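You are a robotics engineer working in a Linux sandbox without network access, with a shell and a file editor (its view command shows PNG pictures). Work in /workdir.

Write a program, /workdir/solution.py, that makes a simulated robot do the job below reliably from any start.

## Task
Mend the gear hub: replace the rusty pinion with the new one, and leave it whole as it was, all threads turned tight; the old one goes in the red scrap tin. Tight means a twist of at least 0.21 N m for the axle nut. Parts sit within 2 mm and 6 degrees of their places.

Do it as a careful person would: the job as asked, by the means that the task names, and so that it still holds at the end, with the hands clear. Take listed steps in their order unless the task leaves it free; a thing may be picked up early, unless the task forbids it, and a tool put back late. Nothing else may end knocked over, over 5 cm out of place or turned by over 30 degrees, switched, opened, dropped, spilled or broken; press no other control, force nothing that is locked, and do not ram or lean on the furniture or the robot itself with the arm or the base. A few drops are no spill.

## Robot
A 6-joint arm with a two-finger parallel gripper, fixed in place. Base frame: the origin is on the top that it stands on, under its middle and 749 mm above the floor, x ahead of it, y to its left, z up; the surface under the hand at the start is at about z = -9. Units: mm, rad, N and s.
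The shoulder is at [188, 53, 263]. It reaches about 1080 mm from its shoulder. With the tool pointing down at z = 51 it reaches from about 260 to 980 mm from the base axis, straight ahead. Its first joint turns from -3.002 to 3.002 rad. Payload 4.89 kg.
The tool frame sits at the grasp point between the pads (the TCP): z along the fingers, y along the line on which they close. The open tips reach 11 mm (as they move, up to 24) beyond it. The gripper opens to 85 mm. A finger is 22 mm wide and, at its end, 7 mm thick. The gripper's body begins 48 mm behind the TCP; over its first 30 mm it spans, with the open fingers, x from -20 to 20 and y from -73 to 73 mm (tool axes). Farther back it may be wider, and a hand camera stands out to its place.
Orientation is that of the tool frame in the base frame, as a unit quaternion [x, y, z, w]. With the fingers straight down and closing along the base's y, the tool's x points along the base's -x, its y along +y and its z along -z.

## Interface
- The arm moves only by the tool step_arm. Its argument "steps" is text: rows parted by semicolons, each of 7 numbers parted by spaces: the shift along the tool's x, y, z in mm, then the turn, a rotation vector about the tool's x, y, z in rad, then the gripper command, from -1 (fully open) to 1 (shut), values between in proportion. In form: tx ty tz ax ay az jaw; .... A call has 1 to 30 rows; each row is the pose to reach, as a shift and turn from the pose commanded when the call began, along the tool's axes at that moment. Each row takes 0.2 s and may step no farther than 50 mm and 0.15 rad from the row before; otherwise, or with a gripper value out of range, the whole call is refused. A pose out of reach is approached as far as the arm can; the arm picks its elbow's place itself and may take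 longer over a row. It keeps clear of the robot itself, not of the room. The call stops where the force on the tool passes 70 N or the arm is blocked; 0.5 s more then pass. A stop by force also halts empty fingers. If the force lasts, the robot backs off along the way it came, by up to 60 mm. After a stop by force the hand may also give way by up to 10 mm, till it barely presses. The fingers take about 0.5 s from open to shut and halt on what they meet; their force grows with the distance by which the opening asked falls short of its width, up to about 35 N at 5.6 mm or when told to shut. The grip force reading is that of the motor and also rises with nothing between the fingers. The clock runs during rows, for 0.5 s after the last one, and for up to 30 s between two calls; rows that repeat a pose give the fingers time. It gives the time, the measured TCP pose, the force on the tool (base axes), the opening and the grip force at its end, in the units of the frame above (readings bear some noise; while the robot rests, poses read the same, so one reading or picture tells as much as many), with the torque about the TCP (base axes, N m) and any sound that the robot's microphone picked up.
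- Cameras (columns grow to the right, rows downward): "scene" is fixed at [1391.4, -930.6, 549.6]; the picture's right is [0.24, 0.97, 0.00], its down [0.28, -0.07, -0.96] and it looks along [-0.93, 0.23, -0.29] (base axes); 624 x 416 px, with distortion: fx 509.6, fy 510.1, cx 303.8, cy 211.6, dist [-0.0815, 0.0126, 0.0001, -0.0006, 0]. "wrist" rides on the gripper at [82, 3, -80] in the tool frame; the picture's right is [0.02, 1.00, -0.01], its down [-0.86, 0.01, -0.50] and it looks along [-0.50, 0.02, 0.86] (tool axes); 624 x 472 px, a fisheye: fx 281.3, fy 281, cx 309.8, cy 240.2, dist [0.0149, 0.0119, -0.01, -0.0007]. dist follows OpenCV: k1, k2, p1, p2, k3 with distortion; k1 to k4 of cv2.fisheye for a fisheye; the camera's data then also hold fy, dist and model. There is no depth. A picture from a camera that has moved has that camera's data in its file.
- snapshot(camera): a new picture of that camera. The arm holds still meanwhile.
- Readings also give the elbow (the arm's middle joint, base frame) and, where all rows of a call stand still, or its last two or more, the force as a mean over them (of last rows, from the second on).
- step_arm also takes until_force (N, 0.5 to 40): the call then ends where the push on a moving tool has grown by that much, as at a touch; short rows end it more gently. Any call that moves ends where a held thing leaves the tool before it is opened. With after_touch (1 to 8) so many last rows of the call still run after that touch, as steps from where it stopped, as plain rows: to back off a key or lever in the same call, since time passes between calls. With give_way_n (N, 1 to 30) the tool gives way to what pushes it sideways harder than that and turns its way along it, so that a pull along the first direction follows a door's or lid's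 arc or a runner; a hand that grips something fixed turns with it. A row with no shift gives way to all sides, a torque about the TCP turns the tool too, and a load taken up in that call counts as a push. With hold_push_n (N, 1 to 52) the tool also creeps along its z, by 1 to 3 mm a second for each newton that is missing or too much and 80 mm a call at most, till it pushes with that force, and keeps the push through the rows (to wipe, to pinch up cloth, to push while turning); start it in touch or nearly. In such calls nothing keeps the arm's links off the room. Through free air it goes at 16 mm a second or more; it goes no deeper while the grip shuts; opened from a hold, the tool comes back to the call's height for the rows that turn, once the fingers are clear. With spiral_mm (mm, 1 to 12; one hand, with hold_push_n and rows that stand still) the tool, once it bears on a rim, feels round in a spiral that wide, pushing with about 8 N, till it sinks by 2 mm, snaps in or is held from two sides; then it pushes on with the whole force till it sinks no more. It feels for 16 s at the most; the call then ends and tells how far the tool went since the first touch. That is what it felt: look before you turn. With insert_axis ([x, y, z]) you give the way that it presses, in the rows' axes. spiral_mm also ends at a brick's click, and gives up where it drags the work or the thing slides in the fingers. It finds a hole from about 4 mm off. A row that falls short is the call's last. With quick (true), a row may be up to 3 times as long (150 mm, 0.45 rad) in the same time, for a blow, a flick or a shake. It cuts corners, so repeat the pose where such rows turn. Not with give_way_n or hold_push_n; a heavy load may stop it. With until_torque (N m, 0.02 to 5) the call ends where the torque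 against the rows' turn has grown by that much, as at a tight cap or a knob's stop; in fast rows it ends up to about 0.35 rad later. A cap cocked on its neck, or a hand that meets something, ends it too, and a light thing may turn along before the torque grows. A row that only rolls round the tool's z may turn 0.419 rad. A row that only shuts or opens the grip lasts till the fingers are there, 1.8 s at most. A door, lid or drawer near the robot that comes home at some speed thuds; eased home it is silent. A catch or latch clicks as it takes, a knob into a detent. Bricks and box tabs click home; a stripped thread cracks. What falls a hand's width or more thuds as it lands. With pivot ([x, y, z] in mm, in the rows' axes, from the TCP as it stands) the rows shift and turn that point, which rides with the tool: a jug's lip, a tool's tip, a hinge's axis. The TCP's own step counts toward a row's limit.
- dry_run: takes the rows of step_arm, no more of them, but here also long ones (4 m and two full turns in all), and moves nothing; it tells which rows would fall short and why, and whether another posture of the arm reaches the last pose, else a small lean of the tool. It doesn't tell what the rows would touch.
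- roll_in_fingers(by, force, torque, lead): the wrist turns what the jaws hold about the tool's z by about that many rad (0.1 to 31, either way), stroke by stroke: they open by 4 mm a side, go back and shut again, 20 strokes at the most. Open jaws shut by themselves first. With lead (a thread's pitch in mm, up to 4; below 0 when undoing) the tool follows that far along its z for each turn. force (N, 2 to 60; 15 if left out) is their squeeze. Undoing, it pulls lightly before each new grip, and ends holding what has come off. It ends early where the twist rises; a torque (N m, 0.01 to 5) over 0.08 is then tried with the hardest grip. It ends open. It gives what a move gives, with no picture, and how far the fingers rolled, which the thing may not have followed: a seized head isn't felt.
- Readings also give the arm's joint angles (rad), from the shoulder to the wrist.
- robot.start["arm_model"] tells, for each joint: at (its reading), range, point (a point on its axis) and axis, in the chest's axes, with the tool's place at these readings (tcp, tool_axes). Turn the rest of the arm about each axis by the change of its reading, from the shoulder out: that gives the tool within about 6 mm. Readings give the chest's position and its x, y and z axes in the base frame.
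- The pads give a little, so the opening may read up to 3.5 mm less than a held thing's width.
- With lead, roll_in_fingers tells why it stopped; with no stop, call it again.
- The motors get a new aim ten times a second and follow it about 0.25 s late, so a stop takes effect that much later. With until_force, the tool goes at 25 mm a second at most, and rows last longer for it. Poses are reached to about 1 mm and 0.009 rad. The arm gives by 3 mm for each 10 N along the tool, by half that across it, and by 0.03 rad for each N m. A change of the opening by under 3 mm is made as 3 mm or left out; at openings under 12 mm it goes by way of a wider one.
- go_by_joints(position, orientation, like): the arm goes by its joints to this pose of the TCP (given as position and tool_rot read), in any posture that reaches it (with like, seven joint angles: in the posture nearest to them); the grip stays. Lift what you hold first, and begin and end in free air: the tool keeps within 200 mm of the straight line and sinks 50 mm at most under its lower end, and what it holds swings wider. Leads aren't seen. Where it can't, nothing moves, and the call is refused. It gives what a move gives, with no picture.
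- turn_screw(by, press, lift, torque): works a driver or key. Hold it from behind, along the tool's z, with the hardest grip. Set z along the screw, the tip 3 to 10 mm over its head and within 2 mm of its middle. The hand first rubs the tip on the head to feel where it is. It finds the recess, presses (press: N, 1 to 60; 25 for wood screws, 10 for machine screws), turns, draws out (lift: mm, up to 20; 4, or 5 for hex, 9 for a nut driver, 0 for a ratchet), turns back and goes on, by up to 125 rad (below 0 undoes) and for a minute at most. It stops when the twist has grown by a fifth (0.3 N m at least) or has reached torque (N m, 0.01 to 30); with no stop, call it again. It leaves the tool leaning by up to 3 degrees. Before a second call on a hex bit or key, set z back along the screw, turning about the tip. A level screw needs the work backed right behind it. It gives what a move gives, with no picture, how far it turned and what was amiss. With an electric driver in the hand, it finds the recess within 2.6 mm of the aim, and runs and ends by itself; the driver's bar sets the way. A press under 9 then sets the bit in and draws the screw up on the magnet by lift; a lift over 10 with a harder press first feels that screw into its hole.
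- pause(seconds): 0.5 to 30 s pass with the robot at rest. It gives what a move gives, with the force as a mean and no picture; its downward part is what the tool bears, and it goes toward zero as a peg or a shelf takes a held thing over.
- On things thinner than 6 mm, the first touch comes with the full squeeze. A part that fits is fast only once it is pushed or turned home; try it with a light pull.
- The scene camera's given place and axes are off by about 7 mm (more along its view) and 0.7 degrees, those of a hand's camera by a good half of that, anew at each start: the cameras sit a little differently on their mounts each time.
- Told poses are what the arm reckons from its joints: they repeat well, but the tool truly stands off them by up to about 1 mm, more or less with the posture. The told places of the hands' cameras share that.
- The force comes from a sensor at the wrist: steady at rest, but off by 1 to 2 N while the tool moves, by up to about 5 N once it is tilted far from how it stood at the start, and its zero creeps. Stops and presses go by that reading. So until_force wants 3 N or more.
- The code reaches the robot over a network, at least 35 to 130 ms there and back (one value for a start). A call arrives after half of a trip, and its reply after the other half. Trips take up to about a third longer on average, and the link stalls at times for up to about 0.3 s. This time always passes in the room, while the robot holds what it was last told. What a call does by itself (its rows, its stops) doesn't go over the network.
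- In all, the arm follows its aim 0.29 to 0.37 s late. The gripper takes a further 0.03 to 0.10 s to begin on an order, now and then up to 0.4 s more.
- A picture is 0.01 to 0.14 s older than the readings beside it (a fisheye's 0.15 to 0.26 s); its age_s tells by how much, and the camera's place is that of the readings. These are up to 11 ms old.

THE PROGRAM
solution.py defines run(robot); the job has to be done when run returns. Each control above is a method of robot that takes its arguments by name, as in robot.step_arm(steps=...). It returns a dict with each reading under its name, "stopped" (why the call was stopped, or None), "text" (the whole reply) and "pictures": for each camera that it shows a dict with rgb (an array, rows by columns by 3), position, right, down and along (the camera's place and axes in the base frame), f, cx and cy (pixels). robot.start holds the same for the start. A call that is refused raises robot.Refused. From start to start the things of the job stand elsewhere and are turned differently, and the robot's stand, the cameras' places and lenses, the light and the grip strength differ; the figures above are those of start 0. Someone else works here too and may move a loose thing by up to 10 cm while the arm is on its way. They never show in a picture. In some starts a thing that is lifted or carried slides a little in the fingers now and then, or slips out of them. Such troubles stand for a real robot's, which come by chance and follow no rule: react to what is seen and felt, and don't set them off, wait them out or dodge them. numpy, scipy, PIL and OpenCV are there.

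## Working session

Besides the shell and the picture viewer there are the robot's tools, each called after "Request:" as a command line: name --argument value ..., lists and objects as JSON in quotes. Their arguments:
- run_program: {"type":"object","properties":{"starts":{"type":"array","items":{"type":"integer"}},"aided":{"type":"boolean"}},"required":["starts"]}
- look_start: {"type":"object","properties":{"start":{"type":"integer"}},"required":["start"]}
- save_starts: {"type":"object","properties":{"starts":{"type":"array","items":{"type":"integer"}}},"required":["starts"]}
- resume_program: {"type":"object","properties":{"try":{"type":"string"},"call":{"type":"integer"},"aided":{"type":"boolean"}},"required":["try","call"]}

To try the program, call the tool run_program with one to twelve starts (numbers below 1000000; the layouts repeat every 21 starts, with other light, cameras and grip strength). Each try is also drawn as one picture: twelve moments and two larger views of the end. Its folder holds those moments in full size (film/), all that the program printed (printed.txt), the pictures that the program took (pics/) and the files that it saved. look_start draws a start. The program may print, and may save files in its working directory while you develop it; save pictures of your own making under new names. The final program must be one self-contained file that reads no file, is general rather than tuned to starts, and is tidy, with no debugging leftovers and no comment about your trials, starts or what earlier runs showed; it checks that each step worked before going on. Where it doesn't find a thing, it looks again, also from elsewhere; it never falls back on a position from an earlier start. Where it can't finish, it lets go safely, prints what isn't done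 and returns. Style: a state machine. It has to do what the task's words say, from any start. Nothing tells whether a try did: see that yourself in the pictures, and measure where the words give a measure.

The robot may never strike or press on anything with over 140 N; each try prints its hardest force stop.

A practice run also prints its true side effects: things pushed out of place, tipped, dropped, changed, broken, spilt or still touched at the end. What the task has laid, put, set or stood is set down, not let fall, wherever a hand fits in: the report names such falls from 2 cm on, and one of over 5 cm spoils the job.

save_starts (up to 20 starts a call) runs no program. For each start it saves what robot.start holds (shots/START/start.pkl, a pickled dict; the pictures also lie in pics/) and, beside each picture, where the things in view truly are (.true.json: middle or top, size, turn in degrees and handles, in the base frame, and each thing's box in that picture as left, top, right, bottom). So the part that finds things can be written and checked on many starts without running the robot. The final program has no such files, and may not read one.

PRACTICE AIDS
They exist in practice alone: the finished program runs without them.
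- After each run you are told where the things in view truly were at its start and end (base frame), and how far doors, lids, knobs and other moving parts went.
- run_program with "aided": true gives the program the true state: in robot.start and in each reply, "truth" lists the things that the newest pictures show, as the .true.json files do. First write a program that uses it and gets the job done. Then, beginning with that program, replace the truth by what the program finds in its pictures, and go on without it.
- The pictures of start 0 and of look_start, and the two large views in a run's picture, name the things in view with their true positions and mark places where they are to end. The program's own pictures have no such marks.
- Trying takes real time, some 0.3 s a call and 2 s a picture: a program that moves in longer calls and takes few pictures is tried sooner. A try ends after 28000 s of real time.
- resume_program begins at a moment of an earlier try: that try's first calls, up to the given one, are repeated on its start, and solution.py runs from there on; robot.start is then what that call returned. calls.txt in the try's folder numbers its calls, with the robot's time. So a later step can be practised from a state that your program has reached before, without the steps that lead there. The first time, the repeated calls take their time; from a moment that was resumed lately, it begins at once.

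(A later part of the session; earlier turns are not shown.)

```bash
cd /workdir/src && cat a_head.py b_kin.py c_pic.py f_arm.py g_pilot.py
```

```text
import math
import time
from collections import namedtuple
from contextlib import suppress
from itertools import product, takewhile

import cv2
import numpy as np
from scipy import ndimage
from scipy.optimize import least_squares, minimize
from scipy.spatial import KDTree
from scipy.spatial.transform import Rotation

UP = np.array([0.0, 0.0, 1.0])


def unit(angle):
    return np.array([math.cos(angle), math.sin(angle), 0.0])


def wrap(angle, period=2 * math.pi):
    return (angle + period / 2) % period - period / 2


def at_height(point, z):
    return np.array([point[0], point[1], z], float)


def apart(a, b):
    """Distance between two points as seen from above."""
    return math.hypot(a[0] - b[0], a[1] - b[1])


def tip_length(opening):
    """How far the fingertips reach beyond the TCP at this opening."""
    return math.sqrt(57.5 ** 2 - (opening / 2 - 5.5) ** 2) - 33


# flip: +1 or -1, the side to which the wrist is bent; width: that of an unusual grip to be taken there
Pose = namedtuple("Pose", "p R flip width", defaults=[None])

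COLUMN = np.array([60.0, 0.0, 263.0])
SIDE, UPPER_ARM, FOREARM, WRIST, HAND = 134.0, 425.0, 392.0, 100.0, 242.0
JOINT_RANGE = np.array([[-2.9, -1.6, 0.15, -1.12, -2.9, -3.1], [2.9, 1.9, 2.78, 4.7, 2.9, 3.1]])
STAND_PLATE = np.array([[-125.0, -206.0, 62.0], [141.0, 123.0, 100.0]])
STAND_POLE = np.array([-87.0, -168.0])
HAND_BALLS = np.array([[0, 0, -242, 60], [0, 0, -160, 48], [0, 0, -104, 58], [84, 3, -102, 26],
                       [0, 45, -62, 32], [0, -45, -62, 32], [0, 20, 7, 25], [0, -20, 7, 25.0]])


def facing(heading, lean=0.0):
    """Tool down with the camera on the side of heading; a lean over 0 tips its rear that way."""
    return Rotation.from_euler("ZYX", [heading, lean, math.pi]).as_matrix()


def heading_of(R):
    return math.atan2(R[1, 1], R[0, 1]) + math.pi / 2


def lean_of(R):
    return math.asin(-R[2, 0])


def shifted(pose, by):
    return pose._replace(p=pose.p + by)


def rolled(pose, angle):
    return pose._replace(R=pose.R @ Rotation.from_rotvec(angle * UP).as_matrix())


def wrist_frame(p, z, flip):
    """Joints 1 and 5, the wrist's middle from the column and the axis of joint 5."""
    middle = p - HAND * z - COLUMN
    q1 = math.atan2(middle[1], middle[0]) - math.asin(min(1, SIDE / math.hypot(*middle[:2])))
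    left = unit(q1 + math.pi / 2)
    q5 = math.acos(z @ left) * flip
    return q1, q5, middle, np.cross(left, z) / math.sin(q5)


def with_roll(p, z, q6, flip):
    """The pose with this tool axis and this angle of the last joint."""
    x = wrist_frame(p, z, flip)[3]
    return rolled(Pose(p, np.column_stack([x, np.cross(z, x), z]), flip), q6)


def joints_of(pose):
    x, _, z = pose.R.T
    q1, q5, middle, axis = wrist_frame(pose.p, z, pose.flip)
    end = middle + WRIST * axis
    out, rise = end @ unit(q1), end[2]
    bend = (out ** 2 + rise ** 2 - UPPER_ARM ** 2 - FOREARM ** 2) / (2 * UPPER_ARM * FOREARM)
    q3 = math.acos(max(-1, min(1, bend)))
    q2 = math.atan2(out, rise) - math.atan2(FOREARM * math.sin(q3), UPPER_ARM + FOREARM * math.cos(q3))
    q4 = wrap(q2 + q3 - math.atan2(axis[2], -axis @ unit(q1)) - 1.8) + 1.8
    return np.array([q1, q2, q3, q4, q5, math.atan2(x @ np.cross(z, axis), x @ axis)])


def skeleton(q):
    """The shoulder's axis, the elbow, the forearm's end and the tool's pose at these joints."""
    ahead, left = unit(q[0]), unit(q[0] + math.pi / 2)

    def pitched(angle):
        return ahead * math.sin(angle) + UP * math.cos(angle)

    elbow = COLUMN + UPPER_ARM * pitched(q[1])
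    end = elbow + FOREARM * pitched(q[1] + q[2])
    axis = pitched(q[1] + q[2] - q[3] - math.pi / 2)
    z = left * math.cos(q[4]) + np.cross(axis, left) * math.sin(q[4])
    tool = Pose(end + SIDE * left - WRIST * axis + HAND * z,
                np.column_stack([axis, np.cross(z, axis), z]), np.sign(q[4]))
    return left, elbow, end, rolled(tool, q[5])


def to_segment(points, a, b):
    t = np.clip((points - a) @ (b - a) / ((b - a) @ (b - a)), 0, 1)
    return np.linalg.norm(points - a - np.outer(t, b - a), axis=1)


def to_stand(points):
    """Distances to the robot's plate and column."""
    plate = np.linalg.norm(points - points.clip(*STAND_PLATE), axis=1)
    return np.minimum(plate, to_segment(points, at_height(COLUMN, 100), COLUMN + 8 * UP) - 78)


class Surroundings:
    """What the arm has to keep clear of."""

    def __init__(self):
        self.table = 0.0
        self.fixed = None
        self.posts = {}  # name: (foot, radius, height) of each upright thing on the table

    def room(self, q, ignoring=(), load=()):
        """The least clearance in mm at these joints; load holds points carried in the tool's frame."""
        left, elbow, end, tool = skeleton(q)
        hand, girth = tool.p + HAND_BALLS[:, :3] @ tool.R.T, HAND_BALLS[:, 3]
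        forearm = np.linspace(elbow, end, 6)
        gaps = [400 * (q - JOINT_RANGE[0]), 400 * (JOINT_RANGE[1] - q),
                to_stand(hand) - girth, to_stand(end[None]) - 69,
                to_segment(hand, COLUMN, COLUMN + 142 * left) - 76 - girth,
                to_segment(hand, COLUMN + 138 * left, elbow + 138 * left) - 55 - girth,
                np.linalg.norm(hand[:, :2] - STAND_POLE, axis=1) - 50 - girth,
                np.linalg.norm(forearm[:, :2] - STAND_POLE, axis=1) - 86]
        bulk = np.vstack([hand[:-2], np.linspace(COLUMN, elbow, 6)[2:] + 138 * left, forearm, end + SIDE * left])
        size = np.r_[girth[:-2], [50] * 9, 70, 70]
        gaps.append(bulk[:, 2] - size - self.table)
        tips = tool.p + np.vstack([[0, 25, 12], [0, -25, 12], *load]) @ tool.R.T
        bulk, size = np.vstack([bulk, tips]), np.r_[size, 12, 12, np.zeros(len(load))]
        if self.fixed is not None:
            gaps.append(self.fixed.query(bulk, distance_upper_bound=170)[0] - size - 15)
        for name, (foot, radius, height) in self.posts.items():
            if name not in ignoring:
                beside = np.linalg.norm((bulk - foot)[:, :2], axis=1) - radius
                above = bulk[:, 2] - foot[2] - height
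                gaps.append(np.hypot(beside.clip(0), above.clip(0)) + np.maximum(beside, above).clip(None, 0) - size)
        return np.concatenate(gaps).min()


def between(start, goal, share, out=0.0, z=None):
    """A pose part way from start to goal round the robot's column, moved outward and to the height z."""
    def polar(pose):
        x, y, _ = pose.p - COLUMN
        return np.r_[math.hypot(x, y), math.atan2(y, x), pose.p[2], joints_of(pose)[5], pose.R[:, 2]]

    radius, azimuth, height, q6, *axis = (1 - share) * polar(start) + share * polar(goal)
    place = at_height(COLUMN + (radius + out) * unit(azimuth), height if z is None else z)
    return with_roll(place, axis / np.linalg.norm(axis), q6, goal.flip)


def sweep(start, goal):
    """Poses from start to goal, each within a row of the one before."""
    count = 1
    while True:
        poses = [between(start, goal, share) for share in np.linspace(0, 1, count + 1)]
        excess = max(max(np.linalg.norm(a.p - b.p) / 30, Rotation.from_matrix(a.R.T @ b.R).magnitude() / 0.14)
                     for a, b in zip(poses, poses[1:]))
        if excess <= 1 or count > 300:
            return poses[1:] if excess > 1e-3 else []
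        count = math.ceil(count * excess)


def line(start, by, step):
    """Poses along a straight shift, step mm apart at most."""
    count = max(1, math.ceil(np.linalg.norm(by) / step))
    return [shifted(start, by * (k + 1) / count) for k in range(count)]


class Picture:
    """A picture with the pose and lens of its camera, and the hand as it stood."""

    def __init__(self, data, hand=None, opening=85.0):
        self.rgb = data["rgb"].astype(np.float32)
        self.lens = data
        self.hand, self.opening = hand, opening
        self.place = self.told_place = np.array(data["position"], float)
        self.axes = self.told_axes = np.column_stack([data["right"], data["down"], data["along"]])

    def correct(self, mount):
        """Apply a shift and turn (tool axes) of the camera on its bracket."""
        R = self.hand.R
        self.place = self.told_place + R @ mount[:3]
        self.axes = R @ Rotation.from_rotvec(mount[3:]).as_matrix() @ R.T @ self.told_axes
        return self

    def project(self, points):
        x, y, z = np.moveaxis((points - self.place) @ self.axes, -1, 0)
        k = self.lens["dist"]
        r = np.hypot(x, y) + 1e-6
        t = np.arctan2(r, z)
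        if self.lens["model"] == "fisheye":
            t2 = t * t
            bent = np.where(t < 1.1, t * (1 + t2 * (k[0] + t2 * (k[1] + t2 * (k[2] + t2 * k[3])))), 9)
        else:
            a = np.tan(np.minimum(t, 0.8))
            bent = np.where(t < 0.8, a * (1 + a * a * (k[0] + a * a * k[1])), 9)
        return np.stack([self.lens["f"] * x * bent / r + self.lens["cx"],
                         self.lens["fy"] * y * bent / r + self.lens["cy"]], -1)

    def colours(self, points):
        """Colours at a two-dimensional array of points."""
        uv = self.project(points).astype(np.float32)
        return cv2.remap(self.rgb, uv, None, cv2.INTER_CUBIC, borderMode=cv2.BORDER_REPLICATE).clip(0, 255)

    def shows(self, points):
        """Which points lie in the frame and not behind the hand."""
        uv = self.project(points)
        seen = ((uv > 1) & (uv < np.array(self.rgb.shape[1::-1]) - 2)).all(-1)
        if self.hand is None:
            return seen
        eye = self.hand.R.T @ (self.place - self.hand.p)
        dx, dy, dz = np.moveaxis((points - self.place) @ self.hand.R, -1, 0)
        for face in (-13, 13):
            t = (face - eye[0]) / np.minimum(dx, -1e-3)
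            out = abs(eye[1] + t * dy) - self.opening / 2
            back = tip_length(self.opening) - (eye[2] + t * dz)
            finger = (back > -5) & (out > -5 - np.maximum(0, back - 35)) & (out < 14 + 0.5 * back)
            seen &= ~finger & (eye[2] + t * dz > -42)
        return seen


def level_grid(middle, half, cell):
    """Points of a level square; rows run along y, columns along x."""
    steps = np.arange(-round(half / cell), round(half / cell) + 1) * cell
    x, y = np.meshgrid(steps, steps)
    return np.dstack([x, y, 0 * x]) + middle


def mosaic(pictures, grid):
    """The median colour that the pictures give each point; black where none shows it."""
    seen = np.array([p.shows(grid) for p in pictures])
    layers = np.sort(np.where(seen[..., None], [p.colours(grid) for p in pictures], np.inf), axis=0)
    count = seen.sum(0)[None, ..., None]
    low, high = (np.take_along_axis(layers, k, 0)[0] for k in (np.maximum(count - 1, 0) // 2, count // 2))
    return np.where(count[0] > 0, (low + high) / 2, 0).astype(np.float32)


class Trouble(Exception):
    """A step didn't work."""


class NoRoom(Trouble):
    """The arm can't get to a place."""


class Slipped(Trouble):
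    """The held part has left the fingers."""


class Arm:
    """The robot's controls, in terms of poses in the base frame."""

    def __init__(self, robot):
        self.robot = robot
        self.mount = np.zeros(6)
        self.least_width = None
        self.read(robot.start)
        self.aim, self.opening = self.pose, self.width

    def read(self, reply):
        self.pose = Pose(np.array(reply["position"], float), Rotation.from_quat(reply["tool_rot"]).as_matrix(),
                         np.sign(reply["joint angles"][5]))
        self.roll = reply["joint angles"][6]
        self.lift = reply["wrist_force"][2]
        self.twist = reply["torque"][2]
        self.width = reply["width"]
        self.reply = reply  #DEV

    def rows(self, poses):
        """The poses as rows from the present aim; turns run on past half a circle."""
        rows, turn = [], np.zeros(3)
        for pose in poses:
            short = Rotation.from_matrix(self.aim.R.T @ pose.R).as_rotvec()
            long = short * (1 - 2 * math.pi / max(np.linalg.norm(short), 1e-12))
            turn = min(short, long, key=lambda v: np.linalg.norm(v - turn))
            row = [*self.aim.R.T @ (pose.p - self.aim.p), *turn, max(-1, 1 - self.opening / 42.5)]
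            rows.append(" ".join(f"{v:.4f}" for v in row))
        return ";".join(rows)

    def reaches(self, poses):
        return not self.robot.dry_run(steps=self.rows(poses)).get("would fall short")

    def follow(self, poses, **options):
        """Go through the poses; tell whether something stopped the move."""
        for first in range(0, len(poses), 30):
            part = poses[first:first + 30]
            reply = self.robot.step_arm(steps=self.rows(part), **options)
            self.read(reply)
            short = "out of reach" in reply["text"]
            stopped = bool(reply["stopped"])
            self.aim = self.pose if stopped or short or "hold_push_n" in options else part[-1]
            dev_move(self, len(part), options)  #DEV
            if self.least_width and (self.width < self.least_width or "left the tool" in (reply["stopped"] or "")):
                raise Slipped("the part left the fingers")
            if short:
                raise Trouble("a pose is out of reach")
            if stopped:
                return True
        return False

    def go(self, poses):
        if self.follow(poses):
            raise Trouble("the arm met something on its way")

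    def shift(self, by, step=20):
        self.go(line(self.aim, by, step))

    def probe(self, by, step=1.0, force=4):
        """A slow shift that ends at a touch; tell whether it did."""
        return self.follow(line(self.aim, by, step), until_force=force)

    def settle(self, goal):
        """Trim the aim until the tool truly stands at goal."""
        for _ in range(3):
            miss, slant = goal.p - self.pose.p, goal.R @ self.pose.R.T
            if apart(goal.p, self.pose.p) < 0.45 and abs(miss[2]) < 0.8 and Rotation.from_matrix(slant).magnitude() < 0.008:
                break
            self.go([Pose(self.aim.p + miss, slant @ self.aim.R, goal.flip)])

    def open(self, width):
        self.least_width = None
        if abs(width - self.opening) > 0.5:
            self.opening = width
            self.go([self.aim])

    def shut(self, width):
        """Grip a thing of this width."""
        self.opening = 0
        self.go([self.aim])
        if abs(self.width - width) > 3.5:
            raise Trouble(f"the fingers closed to {self.width:.0f} mm, not to {width:.0f} mm")
        self.least_width = width - 7

    def swing(self, goal):
        """Change the arm's posture."""
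        reply = self.robot.go_by_joints(position=list(goal.p), orientation=list(Rotation.from_matrix(goal.R).as_quat()),
                                        like=list(np.insert(joints_of(goal), 2, 0)))
        self.read(reply)
        self.aim = self.pose
        dev_move(self, 0, 'swing')  #DEV
        if self.pose.flip != goal.flip:
            raise Trouble("the wrist didn't swing over")

    def picture(self):
        time.sleep(0.3)
        reply = self.robot.snapshot(camera="wrist")
        picture = Picture(reply["pictures"]["wrist"], self.pose, self.width).correct(self.mount)
        dev_picture(self, picture, reply)  #DEV
        return picture


HEADINGS = np.arange(12) * math.pi / 6
FLIPS = (1, -1)


class Pilot:
    """Chooses among poses and takes the arm there, clear of everything."""

    def __init__(self, arm):
        self.arm = arm
        self.world = Surroundings()
        self.load = []
        self.chance = np.random.default_rng(0)
        self.eye = arm.pose.R.T @ (arm.robot.start["pictures"]["wrist"]["position"] - arm.pose.p)

    def room(self, poses, ignoring=()):
        return min(self.world.room(joints_of(pose), ignoring, self.load) for pose in poses)

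    def ranked(self, options, ignoring=()):
        """Of options (penalty, poses), the lists of poses that are clear, the best first."""
        rated = []
        for penalty, poses in options:
            room = self.room(poses, ignoring)
            effort = 3 * abs(joints_of(poses[0])[5] - self.arm.roll) + 70 * (poses[0].flip != self.arm.pose.flip)
            if room > 4:
                rated.append((penalty + effort - 2 * min(room, 30), poses))
        if not rated:
            raise NoRoom("no clear pose reaches the place")
        return [poses for _, poses in sorted(rated, key=lambda r: r[0])]

    def route(self, start, goal):
        """A short, clear way: straight, or by corners that lie higher up or farther out from the column."""
        wanted, top = min(14, self.room([start, goal]) - 3), max(start.p[2], goal.p[2])
        corners = [[between(start, goal, share if start.p[2] == top else 1 - share, 0, top)] for share in (0, 0.3, 0.55, 0.75)]
        corners += [[between(start, goal, share, out, top + rise) for share in (0, 1)]
                    for rise, out in sorted(product((0, 40, 90, 150, 220), (0, 60, 130)), key=sum)]
        for stops in corners:
            poses = [pose for a, b in zip([start] + stops, stops + [goal]) for pose in sweep(a, b)] or [goal]
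            if all(self.room([pose]) >= wanted for pose in poses):
                return poses
        return self.detour(start, goal, min(wanted, 10))

    def detour(self, start, goal, wanted):
        """A clear way round random corners, grown from both ends until they meet."""
        trees, rolls = ([[start]], [[goal]]), sorted(joints_of(pose)[5] for pose in (start, goal))
        for _ in range(300):
            share, out, z, q6, *slant = self.chance.uniform([-0.1, -60, 60, rolls[0] - 0.7, -0.3, -0.3],
                                                            [1.1, 220, 360, rolls[1] + 0.7, 0.3, 0.3])
            axis = np.r_[slant, -1] / math.hypot(*slant, 1)
            corner, arrived = with_roll(between(start, goal, share, out, z).p, axis, np.clip(q6, -3, 3), goal.flip), 0
            for tree in trees:
                way = min(tree, key=lambda way: np.linalg.norm(way[-1].p - corner.p) + 5 * len(way))
                poses = sweep(way[-1], corner)
                tree.append(way + list(takewhile(lambda pose: self.room([pose]) >= wanted, poses)))
                arrived += len(tree[-1]) == len(way + poses)
            if arrived == 2:
                return trees[0][-1][1:] + trees[1][-1][-2::-1]
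        raise NoRoom("no clear way leads to the place")

    def travel(self, goal):
        if goal.flip != self.arm.pose.flip:
            self.swing_wrist(goal)
        self.arm.go(self.route(self.arm.aim, goal))

    def swing_wrist(self, goal):
        """Bend the wrist to its other side, at a place with room for the swing."""
        swings = []
        for radius, azimuth, z, q6 in product((330, 400), np.arange(-1.5, 1.6, 0.25), (200, 235), (-1.57, 1.57)):
            before = with_roll(at_height(COLUMN + radius * unit(azimuth), z), -UP, q6, -goal.flip)
            way = np.linspace(joints_of(before), joints_of(before._replace(flip=goal.flip)), 13)
            rooms = [self.world.room(q, (), self.load) for q in way]
            if min(rooms) > 12:
                swings.append((min(rooms[2:-2] + [90]) - 0.1 * apart(before.p, self.arm.pose.p), before))
        if not swings:
            raise NoRoom("no room to swing the wrist over")
        before = max(swings, key=lambda s: s[0])[1]
        self.travel(before)
        self.arm.swing(before._replace(flip=goal.flip))

    def approach(self, options, ignoring=()):
        """Of options (penalty, [hover, goal]), go to the hover of the best; give its goal."""
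        for hover, goal in self.ranked(options, ignoring)[:4]:
            with suppress(NoRoom):
                self.travel(hover)
                if self.arm.reaches(line(hover, goal.p - hover.p, 25)):
                    return goal
        raise NoRoom("the arm can't reach the place")

    def views(self, point, distances, slant=0.05):
        """Pictures of a point from above, one for each distance, each from another side."""
        used = []
        for distance in distances:
            options = []
            for flip, heading, lean, farther in product(FLIPS, HEADINGS, (0, -0.35, -0.7), (0, 30, 65)):
                R = facing(heading, lean)
                sight = R @ [-slant, 0, 1] * (distance + farther)
                hidden = max(0, 30 - to_stand(np.linspace(point - sight, point, 12)).min())
                stale = sum(30 * max(0, 1 - abs(wrap(heading - h)) * len(distances) / 6.2) for h in used)
                options.append((2 * hidden + stale - 70 * lean + farther / 4, [Pose(point - sight - R @ self.eye, R, flip)]))
            pose = self.ranked(options)[0][0]
            used.append(heading_of(pose.R))
            yield self.picture_from(pose)

    def picture_from(self, pose):
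        self.travel(pose)
        return self.arm.picture()

    def look_round(self, middle, heights):
        """Pictures all round from above middle, one at each of the heights."""
        rolls = (np.arange(len(heights)) - (len(heights) - 1) / 2) * 2 * math.pi / len(heights)
        return [self.picture_from(with_roll(at_height(middle, z), -UP, q6, 1))
                for z, q6 in zip(heights, rolls * (1 if self.arm.roll < 0 else -1))]
```

```bash
cd /workdir/src && cat d_match.py d_shape.py e_survey.py g_part.py
```

```text
Rim = namedtuple("Rim", "height radius teeth depth", defaults=(0, 0.0))
Sighting = namedtuple("Sighting", "score foot phase scale")


def by_score(found):
    return found.score


def edges_of(shade, cell):
    """The edges in a blurred image: doubled direction, of length 1 on the locally strongest edge."""
    along_y, along_x = np.gradient(shade, cell, axis=(0, 1))
    energy = (along_x ** 2 + along_y ** 2).sum(-1)
    strongest = cv2.GaussianBlur(ndimage.maximum_filter(energy, round(1.6 / cell) * 2 + 1), (0, 0), 0.5 / cell)
    return ((along_x + 1j * along_y) ** 2).sum(-1) / (strongest + 0.02)


def edge_field(picture, middle, half, cell):
    """The edges that the picture shows on a level square."""
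    grid = level_grid(middle, half, cell)
    return edges_of(cv2.GaussianBlur(np.sqrt(picture.colours(grid) + 30), (0, 0), 0.55 / cell), cell) * picture.shows(grid)


def outline(rim, phase, scale):
    """Points of a rim as complex numbers, and their doubled normals."""
    angle = np.linspace(0, 2 * math.pi, 216, endpoint=False)
    radius = rim.radius + np.interp(abs(wrap(rim.teeth * angle)), [0.6, 2.2], [rim.depth, -rim.depth])
    points = scale * radius * np.exp(1j * (angle + phase))
    tangent = np.roll(points, -1) - np.roll(points, 1)
    return points, -(tangent / abs(tangent)) ** 2


def match(picture, rims, foot, reach, scales, taken=()):
    """The best place for an upright part with these rims, within reach of foot and off the taken posts."""
    cell = 0.8
    half = reach + max(scales) * max(r.radius + r.depth for r in rims) + 2
    teeth = max(r.teeth for r in rims)
    fields = [edge_field(picture, foot + UP * r.height * np.mean(scales), half, cell) for r in rims]
    grid = level_grid(foot, half, cell)
    outside = np.linalg.norm(grid - foot, axis=-1) > reach
    for other, radius, _ in taken:
        outside |= np.linalg.norm((grid - other)[..., :2], axis=-1) < radius
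    peaks = []
    for scale in scales:
        for phase in np.arange(6) * math.pi / (3 * teeth) if teeth else [0.0]:
            total = 0
            for rim, field in zip(rims, fields):
                points, normals = outline(rim, phase, scale / cell)
                n = math.ceil(abs(points).max())
                kernel = np.zeros((2 * n + 1, 2 * n + 1), np.complex64)
                np.add.at(kernel, (points.imag.round().astype(int) + n, points.real.round().astype(int) + n), normals)
                total += sum(cv2.filter2D(np.float32(f(field)), -1, f(kernel)) for f in (np.real, np.imag))
            total[outside] = -np.inf
            best = np.unravel_index(total.argmax(), total.shape)
            peaks.append(Sighting(total[best], grid[best], phase, scale))
    return refine(picture, rims, max(peaks, key=by_score), len(scales) > 1)


def refine(picture, rims, rough, free_scale):
    """Slide, turn and, if allowed, grow the rims until they lie on the edges."""
    cell = 0.3
    fields = [edge_field(picture, rough.foot + UP * r.height * rough.scale, 1.05 * rough.scale * r.radius + 5, cell)
              for r in rims]

    def varied(v):
        return rough.foot + [v[0], v[1], 0], rough.phase + 0.05 * v[2], rough.scale + 0.03 * v[3] * free_scale

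    def misfit(v):
        fits = []
        for rim, field in zip(rims, fields):
            points, normals = outline(rim, *varied(v)[1:])
            at = np.array([points.imag + v[1], points.real + v[0]]) / cell + len(field) // 2
            fits.append((ndimage.map_coordinates(field, at, order=1) * normals.conj()).real.mean())
        return -np.mean(fits)

    simplex = np.vstack([np.zeros(4), 0.4 * np.eye(4)])
    best = minimize(misfit, np.zeros(4), method="Nelder-Mead",
                    options=dict(initial_simplex=simplex, xatol=np.inf, fatol=1e-4))
    return Sighting(-best.fun, *varied(best.x))


def calibrate(pictures, rim, top):
    """From views of one level circle near top: the camera's mount, the circle's middle and its scale."""
    mount, scales, reach = np.zeros(6), np.arange(0.88, 1.25, 0.05), 25
    flat = [rim._replace(height=0)]
    compass = np.array([unit(k * math.pi / 2) for k in range(4)])
    for _ in range(2):
        views = []
        for picture in pictures:
            seen = match(picture.correct(mount), flat, top, reach, scales)
            if seen.score > 0.4:
                rays = seen.foot + seen.scale * rim.radius * compass - picture.place
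                views.append((picture, rays @ picture.axes, np.linalg.norm(rays[0]) / 1500))

        def misses(v):
            out = [v[:3] / 4, v[3:6] / 0.008]
            for picture, rays, blur in views:
                rays = rays @ picture.correct(v[:6]).axes.T
                hits = picture.place + rays * (v[8] - picture.place[2]) / rays[:, 2:]
                out.append((np.linalg.norm(hits - v[6:9], axis=1) - v[9] * rim.radius) / blur)
            return np.concatenate(out)

        if len(views) < 0.7 * len(pictures):
            return None
        fit = least_squares(misses, np.r_[mount, top, np.mean(scales)], loss="soft_l1", x_scale="jac")
        mount, top, scale = fit.x[:6], fit.x[6:9], fit.x[9]
        scales, reach = [scale - 0.01, scale + 0.01], 4
    print(len(views), np.percentile(abs(fit.fun[6:]),[50,90,100]).round(2))  #DEV
    return (mount, top, scale) if np.percentile(abs(fit.fun), 80) < 3 else None


Tier = namedtuple("Tier", "bottom top radius teeth depth", defaults=(0, 0.0))
Lie = namedtuple("Lie", "score middle R")


def oriented_edges(picture, blur):
    """The edges of the whole picture, pixel by pixel."""
    return edges_of(cv2.GaussianBlur(np.sqrt(picture.rgb + 30), (0, 0), blur), 0.55 / blur).astype(np.complex64)


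class Shape:
    """A part as a stack of round tiers with a bore, about its middle and with its axis along z."""

    def __init__(self, tiers, bores, scale):
        height = max(tier.top for tier in tiers)
        self.scale, self.teeth = scale, tiers[0].teeth
        self.tiers = scale * (np.array(tiers)[:, :3] - [height / 2, height / 2, 0])
        self.radius = self.tiers[:, 2].max()
        self.waist = self.tiers[self.tiers[:, 2] == self.radius, :2].mean()
        self.rims = [Rim(z - height / 2, *tier[2:]) for tier in tiers for z in tier[:2]
                     if not any(other.bottom <= z <= other.top and other.radius > tier.radius for other in tiers)]
        self.rims += [Rim(-height / 2, bores[0]), Rim(height / 2, bores[1])]
        self.smooth, self.toothed = self.rim_pieces(False), self.rim_pieces(True)

    def rim_pieces(self, toothed):
        """The rims cut into short pieces: their middles and their runs."""
        middles, runs = [], []
        for rim in self.rims:
            flat = outline(rim._replace(depth=rim.depth * toothed), 0, self.scale)[0]
            flat = flat[::1 if toothed and rim.teeth else 4 if toothed else 8]
            loop = np.c_[flat.real, flat.imag, np.full(len(flat), rim.height * self.scale)]
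            runs.append(np.roll(loop, -1, axis=0) - loop)
            middles.append(loop + runs[-1] / 2)
        bottom, top, radius = self.tiers[0]
        for tooth, z in product(range(self.teeth), np.linspace(bottom, top, 9)[1::2]):
            middles.append((radius + 0.5) * unit(2 * math.pi * (tooth + 0.2) / self.teeth) + z * UP)
            runs.append((top - bottom) / 6 * UP)
        return np.vstack(middles), np.vstack(runs)

    def depth(self, tilt):
        """How far the part reaches below its middle at this tilt."""
        return (self.tiers[:, 2:] * abs(math.sin(tilt)) - self.tiers[:, :2] * math.cos(tilt)).max()

    def drawn(self, picture, middle, R, pieces):
        """The pieces of rims and flanks that the picture shows: their pixels, and doubled normals as long as they."""
        points, runs = pieces
        eye = R.T @ (picture.place - middle)
        for (bottom, top, radius), side in product(self.tiers, (1, -1)):
            if math.hypot(*eye[:2]) > radius:
                flank = radius * unit(math.atan2(eye[1], eye[0]) + side * math.acos(radius / math.hypot(*eye[:2])))
                points = np.vstack([points, flank + np.outer(np.linspace(bottom, top, 9)[1::2], UP)])
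                runs = np.vstack([runs] + [(top - bottom) / 4 * UP] * 4)
        rays = eye - points
        nearest = -(points * rays)[:, :2].sum(1) / ((rays * rays)[:, :2].sum(1) + 1e-9)
        shown = picture.shows(middle + points @ R.T)
        for bottom, top, radius in self.tiers + [0.05, -0.05, -0.3]:
            enter, leave = np.sort(([[bottom], [top]] - points[:, 2]) / (rays[:, 2] + 1e-9), axis=0).clip(0, 1)
            shown &= (enter == leave) | (np.hypot(*(points + nearest.clip(enter, leave)[:, None] * rays).T[:2]) > radius)
        a, b = (picture.project(middle + (points + end * runs)[shown] @ R.T) @ [1, 1j] for end in (-0.5, 0.5))
        girth = 2 * math.pi * self.radius * picture.lens["f"] / np.linalg.norm(eye)
        return (a + b) / 2, -(b - a) ** 2 / (abs(b - a) + 1e-9) / girth


def rough_lies(pictures, fields, shape, places):
    """For each of many tilts, the best of these places for the part's lowest point."""
    lies = []
    for tilt in np.radians([0, 10, 20, 32, 45, 60, 75, 90, 105, 122, 138, 150, 160, 170, 180]):
        middles = places + shape.depth(tilt) * UP
        shifts = [(p.project(middles) - p.project(middles.mean(0))).round().astype(int) for p in pictures]
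        for heading in np.linspace(0, 2 * math.pi, max(1, round(32 * math.sin(tilt))), endpoint=False):
            R, scores = Rotation.from_euler("ZY", [heading, tilt]).as_matrix(), 0
            for picture, field, shift in zip(pictures, fields, shifts):
                pixels, normals = shape.drawn(picture, middles.mean(0), R, shape.smooth)
                first = (pixels.imag.round() * field.shape[1] + pixels.real.round()).astype(int)
                found = field.take(first + (shift @ [1, field.shape[1]])[:, None], mode="clip")
                scores += (found @ normals.conj().astype(np.complex64)).real - 0.2 * abs(normals).sum()
            lies.append(Lie(scores.max(), middles[scores.argmax()], R))
    return lies


def fit_lie(pictures, fields, shape, rough, pieces, stride, rounds):
    """Shift and turn the part, in ever shorter strides, until its edges lie on those of the pictures."""
    def rated(middle, R):
        score = 0
        for picture, field in zip(pictures, fields):
            pixels, normals = shape.drawn(picture, middle, R, pieces)
            found = ndimage.map_coordinates(field, [pixels.imag, pixels.real], order=1)
            score += (found @ normals.conj()).real - 0.2 * abs(normals).sum()
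        return Lie(score / len(pictures), middle, R)

    best = rated(rough.middle, rough.R)
    for _ in range(rounds):
        before = best
        for move in np.vstack([np.eye(6), -np.eye(6)]) * stride:
            moved = rated(best.middle + move[:3], best.R @ Rotation.from_rotvec(1.5 * move[3:] / shape.radius).as_matrix())
            best = max(best, moved, key=by_score)
        stride /= 2 if best is before else 1
    return best


def find_lie(pictures, shape, place, reach, floors, taken=()):
    """How the part lies, within reach of place, on one of the floors and with its middle off the taken points."""
    blur = shape.radius / 12
    coarse = [oriented_edges(picture, max(2 if shape.teeth else 1.2, blur)) for picture in pictures]
    fine = [oriented_edges(picture, 0.8) for picture in pictures]
    places = level_grid(at_height(place, 0), reach, max(1.2, blur)).reshape(-1, 3)
    places = places[np.linalg.norm(places - at_height(place, 0), axis=1) <= reach]
    lies = [lie for floor in floors for lie in rough_lies(pictures, coarse, shape, places + floor * UP)]
    distinct = []
    for lie in sorted(lies, key=by_score, reverse=True):
        if all(np.linalg.norm(lie.middle - point) > 10 for point in taken) and len(distinct) < 10:
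            if all(lie.R[:, 2] @ other.R[:, 2] < 0.93 or np.linalg.norm(lie.middle - other.middle) > 8 for other in distinct):
                distinct.append(lie)

    def fit(lie):
        lie = fit_lie(pictures, coarse, shape, lie, shape.smooth, blur, 8)
        turns = [rolled(lie, angle) for angle in np.arange(6) * math.pi / 3 / shape.teeth] if shape.teeth else [lie]
        lie = max((fit_lie(pictures, fine, shape, turn, shape.toothed, 0.5, 1) for turn in turns), key=by_score)
        return fit_lie(pictures, fine, shape, lie, shape.toothed, 0.5, 10)

    fitted = [fit(lie) for lie in distinct]
    _, middle, R = max(fitted, key=by_score)
    fitted.append(fit(Lie(0, middle + 2 * shape.waist * R[:, 2], R * [1, -1, -1])))
    print('lies', [(round(l.score, 2), round(math.degrees(math.acos(l.R[2, 2])))) for l in sorted(fitted, key=by_score, reverse=True)[:6]].__repr__().replace('np.float64', ''))  #DEV
    return max(fitted, key=by_score)


def tinted(image, grey, colour):
    """Which pixels have this colour, judged against the table's grey."""
    r, g, b = np.moveaxis((image + 8) / (grey + 8), -1, 0)
    return {"blue": (b > 1.45 * r) & (b > 1.2 * g),
            "red": (r > 1.75 * g) & (r * b > 1.4 * g * g),
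            "green": (g > 1.2 * r) & (g > 1.22 * b),
            "rust": (r > 1.55 * b) & (r > 1.35 * g),
            "brass": (r > 1.8 * b) & (g > 1.5 * b) & (r > g)}[colour].astype(np.float32)


def disc_mean(mask, radius):
    n = 2 * round(radius) + 1
    disc = cv2.getStructuringElement(cv2.MORPH_ELLIPSE, (n, n)).astype(np.float32)
    return cv2.filter2D(mask, -1, disc / disc.sum())


def patchiness(mask, radius):
    """High in the middle of a patch of this radius that has nothing like it around."""
    around = (2.25 * disc_mean(mask, 1.95 * radius) - disc_mean(mask, 1.3 * radius)) / 1.25
    return disc_mean(mask, radius) - 3 * around


def find_nut(pictures, middle, half):
    """Roughly where a brass nut stands high over a blue holder, or None."""
    cell = 4.0
    low, high = (level_grid(at_height(middle, z), half, cell) for z in (8, 112))
    base, crown = mosaic(pictures, low), mosaic(pictures, high)
    grey = np.median(base[base.any(-1)], axis=0)
    score = (patchiness(tinted(base, grey, "blue"), 85 / cell).clip(0)
             * patchiness(tinted(crown, grey, "brass"), 16 / cell).clip(0))
    print('nut score %.2f' % score.max())  #DEV
    return high.reshape(-1, 3)[score.argmax()] if score.max() > 0.02 else None


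def find_tray(pictures, middle, half, grey, colour):
    """The corners of the tin or the dish on the level plane through middle, or None."""
    cell = 3.0
    grid = level_grid(middle, half, cell)
    mask = cv2.morphologyEx(tinted(mosaic(pictures, grid), grey, colour), cv2.MORPH_OPEN, np.ones((3, 3)))
    score = patchiness(mask, 62 / cell)
    print(colour, 'score %.2f' % score.max())  #DEV
    if score.max() < {"red": 0.25, "green": 0.05}[colour]:
        return None
    points = grid[mask > 0]
    points = points[np.linalg.norm(points - grid.reshape(-1, 3)[score.argmax()], axis=1) < 85]
    return cv2.boxPoints(cv2.minAreaRect(np.float32(points[:, :2])))


def holder_outline(pictures, middle, grey):
    """The corners of the holder's blue plate, from its middle."""
    grid = level_grid(middle, 105, 2.0)
    mask = cv2.morphologyEx(tinted(mosaic(pictures, grid), grey, "blue"), cv2.MORPH_OPEN, np.ones((3, 3)))
    points = np.vstack([grid[mask > 0] - middle, [55 * unit(k) for k in range(7)]])
    return cv2.boxPoints(cv2.minAreaRect(np.float32(points[np.linalg.norm(points, axis=1) < 105, :2])))


def bare_table(pictures, hub):
    """A grid on the table and, for each point, how far the even, empty top reaches around it."""
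    cell = 2.5
    grid = level_grid(hub, 420, cell)
    shade = cv2.GaussianBlur(np.log(mosaic(pictures, grid) + 8), (0, 0), 1.5)
    slopes = np.array(np.gradient(shade, cell, axis=(0, 1)))
    light = np.linalg.norm(slopes.mean(-1), axis=0)
    hue = np.linalg.norm(slopes - slopes.mean(-1, keepdims=True), axis=(0, 3))
    labels = ndimage.label(ndimage.binary_opening(light + 3 * hue < 0.011, iterations=6))[0]
    beside = labels[(abs(np.linalg.norm(grid - hub, axis=-1) - 125) < 10) & (labels > 0)]
    even = np.isin(labels, np.flatnonzero(np.bincount(beside) > 0.1 * len(beside)))
    return grid, ndimage.distance_transform_edt(np.pad(even, 1))[1:-1, 1:-1] * cell


def is_bare(picture, spot, radius, held, girth):
    """Whether the picture shows only even table within radius of spot, beside a thing of this girth at held."""
    grid = level_grid(spot, radius + 8, 1.0)
    shade = np.log(picture.colours(grid) + 20)
    detail = np.linalg.norm(cv2.GaussianBlur(shade, (0, 0), 1) - cv2.GaussianBlur(shade, (0, 0), 3), axis=-1)
    rays = grid - picture.place
    beside = np.linalg.norm(np.cross(rays, held - picture.place), axis=-1) > girth * np.linalg.norm(rays, axis=-1)
    print('detail', detail[beside & picture.shows(grid) & (np.linalg.norm(grid - spot, axis=-1) < radius)].max(initial=0).round(2))  #DEV
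    return (detail[beside & picture.shows(grid) & (np.linalg.norm(grid - spot, axis=-1) < radius)] < 0.25).all()


def changed_places(before, after, hub, taken):
    """Where things have come or gone between two like sets of pictures, off the taken posts; the plainest first."""
    grid = level_grid(hub + 10 * UP, 560, 2.0)
    gaps = []
    for old, new in zip(before, after):
        gap = cv2.GaussianBlur(np.log((new.colours(grid) + 20) / (old.colours(grid) + 20)), (0, 0), 1.0)
        shown = old.shows(grid) & new.shows(grid)
        gap = np.linalg.norm(gap - np.median(gap[shown], axis=0), axis=-1)
        gaps.append(cv2.GaussianBlur(gap * shown, (0, 0), 1.5))
    change = np.sort(gaps, axis=0)[len(gaps) // 2]
    for foot, radius, _ in taken:
        change[np.linalg.norm((grid - foot)[..., :2], axis=-1) < radius + 12] = 0
    labels, count = ndimage.label(change > 0.16)
    index = np.arange(count) + 1
    weights = ndimage.sum(change - 0.16, labels, index)
    return [at_height(np.average(grid[labels == k], 0, change[labels == k] - 0.16), hub[2])
            for k in index[np.argsort(-weights)][:4] if weights[k - 1] > 1]


def standing_points(picture, others, table):
    """Points well above the table and the area of each, from the picture's patches as two others see them."""
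    a, b = np.meshgrid(np.linspace(-1.05, 1.05, 280), np.linspace(-0.8, 0.7, 200))
    t = np.hypot(a, b)
    rays = np.dstack([a * np.sin(t) / t, b * np.sin(t) / t, np.cos(t)]) @ picture.axes.T

    def patches(view, points):
        grey = view.colours(points).mean(-1)
        mean = cv2.blur(grey, (7, 7))
        return grey, mean, np.sqrt(abs(cv2.blur(grey * grey, (7, 7)) - mean ** 2) + 1)

    grey, mean, spread = patches(picture, picture.place + 500 * rays)
    ranges = 1 / np.linspace(1 / 1400, 1 / 170, 64)
    likeness = np.ones((len(ranges), *grey.shape), np.float32)
    for layer, distance in zip(likeness, ranges):
        for other in others:
            g, m, s = patches(other, picture.place + distance * rays)
            np.minimum(layer, (cv2.blur(grey * g, (7, 7)) - mean * m) / (spread * s), out=layer)
    best = likeness.argmax(0)
    rival = np.where(abs(np.arange(len(ranges))[:, None, None] - best) > 2, likeness, -1).max(0)
    points = picture.place + ranges[best][..., None] * rays
    sure = (likeness.max(0) > np.maximum(0.75, rival + 0.15)) & (spread > 6) & (ranges[best] < 850)
    for view in [picture, *others]:
        sure &= view.shows(points)
    sure &= points[..., 2] > table + 45
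    return np.c_[points[sure], (0.0075 * ranges[best][sure]) ** 2]


def leaflet_face(points, hub):
    """Points all over the leaflet, a board that leans back by 30 degrees, from some points on it."""
    slope, width, height = math.tan(math.pi / 6), 420, 265
    x, y, h = (points - hub).T

    def board(angle):
        depth = x * math.cos(angle) + y * math.sin(angle) - slope * h
        votes, bins = np.histogram(depth, np.arange(-300, 700, 4))
        foot = bins[ndimage.gaussian_filter1d(votes * 1.0, 1.5).argmax()] + 2
        return np.exp(-((depth - foot) / 8) ** 2).sum(), angle, foot, abs(depth - foot) < 8

    _, angle, foot, on = max(map(board, np.radians(np.arange(360))), key=lambda b: b[0])
    along = unit(angle + math.pi / 2)
    places = np.sort((points[on] - hub) @ along)
    places = max(np.split(places, np.flatnonzero(np.diff(places) > 120) + 1), key=len)
    print('leaflet', len(places), np.degrees(angle) - 90, foot, places[[0, -1]].round())  #DEV
    if len(places) < 60:
        return np.zeros((0, 3))
    away = np.sign(places.mean())
    near = np.percentile(places * away, 1) - 10
    return np.array([hub + (foot + slope * z) * unit(angle) + away * (near + w) * along + z * UP
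                     for z in np.linspace(0, height, 18) for w in np.linspace(0, width, 24)])


def obstacles(pictures, hub):
    """A search tree of points that fill the leaflet and whatever else stands tall around the hub."""
    found = np.vstack([standing_points(pictures[k - 1], [pictures[k - 2], pictures[k]], hub[2])
                       for k in range(len(pictures))])
    cells, index = np.unique((found[:, :3] / 8).round() * 8, axis=0, return_inverse=True)
    area = np.bincount(index.ravel(), found[:, 3])
    backing = np.array([area[near].sum() for near in KDTree(cells).query_ball_point(cells, 25)])
    foreign = (to_stand(cells) > 30) & (np.linalg.norm((cells - hub)[:, :2], axis=1) > 90)
    beyond_arm = np.linalg.norm((cells - COLUMN)[:, :2], axis=1) > 280
    tops = np.vstack([leaflet_face(cells[foreign & (backing > 100)], hub), cells[foreign & beyond_arm & (backing > 400)]])
    filled = [at_height(top, z) for top in tops for z in np.arange(top[2], hub[2], -20)]
    return KDTree(filled) if filled else None


# Nominal sizes in mm, to be multiplied by the measured scale. seat: the height of the part's foot over
# the table when fitted; mouth: that at which it can first touch on its way there. From its foot count
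# tips, where the fingertips take its width, and ledge, the face under the opened fingertips.
Size = namedtuple("Size", "seat mouth height radius width tips ledge")
Kind = namedtuple("Kind", "size rims tiers bores")
NUT = Kind(Size(101, 121, 12.3, 15.5, 29.4, 3.5, 0), [Rim(12.3, 15.17), Rim(12.3, 4.7)],
           [Tier(0, 12.3, 15.1)], (4.7, 4.7))
SPROCKET = Kind(Size(90, 103, 11, 37, 33.6, 5, 3.3), [Rim(3, 34.2, 18, 2.4)],
                [Tier(0, 3, 34.2, 18, 2.4), Tier(3, 11, 16.8)], (10.8, 10.8))
CARRIER = Kind(Size(75, 121, 26, 22, 20.4, 17.3, 15.5), [Rim(15, 21.8), Rim(26, 10.2), Rim(26, 4.8)],
               [Tier(0, 7, 14.3), Tier(7, 15, 21.8), Tier(15, 26, 10.2)], (4.8, 4.8))
SHELL = Kind(Size(30, 66, 52, 45, 44.8, 40, 36), [Rim(32, 44.9), Rim(52, 14.8), Rim(51.5, 22.3)],
             [Tier(0, 35.5, 36.8), Tier(1, 3.5, 44.9), Tier(29.5, 32, 44.9), Tier(35.5, 52, 22.3)], (34, 14.8))
RING = Kind(Size(37, 106, 37, 33.5, 28.8, 25, 22.3), [Rim(22, 32.9), Rim(37, 14.4), Rim(37, 4.8)],
            [Tier(0, 22.3, 32.9), Tier(22.3, 37, 14.4)], (29.5, 4.8))
PINION = Kind(Size(37, 53, 16, 10, 19.4, 4.6, 0), [Rim(16, 9.2, 12, 1.0), Rim(16, 3.0)],
              [Tier(0, 16, 9.2, 12, 0.7)], (3, 3))
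BARE_PLATE = [Rim(37, 32.9), Rim(30, 39.9)]
AXLE_TOP, HOLDER_TOP, SEAT_CIRCLE = 121.0, 16.5, 19.8
TRAY_FLOOR, TRAY_WALLS = 4.0, {"green": 12.0, "red": 29.0}

HAND_DEPTH = [25, 38, 55, 95, 110], [11, 14, 20, 20, 42]  # half sizes, by the distance behind the fingertips
FINGER_THICKNESS = [0, 20, 38, 55, 72], [7, 12, 24, 31, 60]


class Part:
    """One loose part: its sizes, where it rests and how it is turned."""

    def __init__(self, name, kind, scale, on_hub=True):
        self.name, self.kind, self.on_hub = name, kind, on_hub
        self.size = Size(*scale * np.array(kind.size))
        self.shape = Shape(kind.tiers, kind.bores, scale)
        self.period = 2 * math.pi / max(1, self.shape.teeth)
        self.rest = self.size.seat
        self.foot, self.axis = None, UP
        self.turn = self.home = 0.0

    @property
    def middle(self):
        return self.foot + self.shape.depth(math.acos(self.axis[2])) * UP

    @property
    def post(self):
        return self.foot, self.size.radius, self.size.height

    def gape(self, width=None):
        return min(85, (width or self.size.width) + (8 if self.kind is PINION else 11))

    def note_phase(self, phase):
        """Correct its turn by the direction in which a tooth was seen."""
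        if self.shape.teeth:
            self.turn += wrap(phase - self.turn, self.period)

    def tilt(self, heading):
        """How far its axis is tipped towards this heading."""
        return math.atan2(self.axis @ unit(heading), self.axis[2])

    def hit_by(self, points):
        along = (points - self.middle) @ self.axis
        out = np.linalg.norm(np.cross(points - self.middle, self.axis), axis=1)
        hollow = (along < self.shape.tiers[0, 1]) & (out < self.kind.bores[0] * self.shape.scale + 2.5)
        return any(((along > bottom - 1.5) & (along < top + 1.5) & (out < radius + 1) & ~hollow).any()
                   for bottom, top, radius in self.shape.tiers)

    def grips(self):
        """Its tiers as (bottom, top, width, aside); one too wide for the fingers is taken by its wall."""
        bore = self.kind.bores[0] * self.shape.scale
        for (bottom, top, radius), tier in zip(self.shape.tiers, self.kind.tiers):
            if tier.radius < 40:
                yield bottom, top, 2 * radius + 1.5 * tier.depth, 0
            else:
                yield from ((bottom, top, radius - bore + 2, side * (radius + bore - 2) / 2) for side in (1, -1))


class Relief:
    """The heights of the known things around a place on the table, by the square millimetre."""

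    def __init__(self, middle):
        self.corner = middle - [300, 300, 0]
        self.heights = np.zeros((600, 600))

    def add(self, corners, height, wall=None):
        """A block with these corners, or its wall of this thickness."""
        mask = np.zeros(self.heights.shape, np.uint8)
        outlines = [np.round(np.array(corners)[:, :2] - self.corner[:2]).astype(np.int32)]
        cv2.polylines(mask, outlines, True, 1, wall or 3)
        if not wall:
            cv2.fillPoly(mask, outlines, 1)
        np.maximum(self.heights, mask * float(height), out=self.heights)

    def add_post(self, foot, radius, height):
        self.add([foot + radius * unit(k * math.pi / 12) for k in range(24)], foot[2] + height - self.corner[2])

    def clearance(self, points):
        columns, rows, heights = (points - self.corner).T
        return (heights - self.heights[rows.clip(0, 599).astype(int), columns.clip(0, 599).astype(int)]).min()


def hand_points(width, gape):
    """Points all over the hand as it closes from gape to width, from between the fingertips in the tool's axes."""
    points = list(product((60, 85, 105), (-22, 0, 22), [-100]))
    for back in np.r_[0:60:4, 60:170:10]:
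        half = np.interp(back, *HAND_DEPTH)
        outer = min(gape / 2 + np.interp(back, *FINGER_THICKNESS), 64 + gape / 9)
        sides = np.linspace(width / 2 + 1.5 if back < 55 else 0, outer, 4)
        points += product(np.linspace(-half, half, 5), np.r_[sides, -sides], [-back])
    return np.array(points)


def odd_grasps(part, headings, relief):
    """Ways to take a part however it lies, as (penalty, fingertips, R, width); the best let it be stood upright."""
    for bottom, top, width, aside in part.grips():
        hand = hand_points(width, part.gape(width))
        contact = part.middle + np.outer(np.linspace(bottom, top, 9), part.axis)
        for heading, lean in product(headings, np.arange(-1.05, 0.8, 0.15)):
            R = facing(heading, lean)
            if abs(R[:, 1] @ part.axis) > 0.2:
                continue
            choices = []
            for across, deep in product(range(-9, 10, 3), range(-3, 10, 3)):
                tips = contact[4] + R @ [across, aside, deep]
                x, _, z = ((contact - tips) @ R).T
                covered = np.mean((abs(x) < 9.5) & (z < -1.5)) * (top - bottom)
                if covered >= min(4.5, top - bottom):
                    choices.append((abs(across) / 3 - min(deep, 6) / 3 - min(covered, 12), tips))
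            for flaw, tips in sorted(choices, key=lambda choice: choice[0]):
                points = tips + hand @ R.T
                if relief.clearance(points) > 2 and not part.hit_by(points):
                    upright = abs(wrap(lean - part.tilt(heading)))
                    yield 120 + flaw + 15 * abs(lean) + 15 * upright + 120 * max(0, upright - 0.8), tips, R, width
                    break
```

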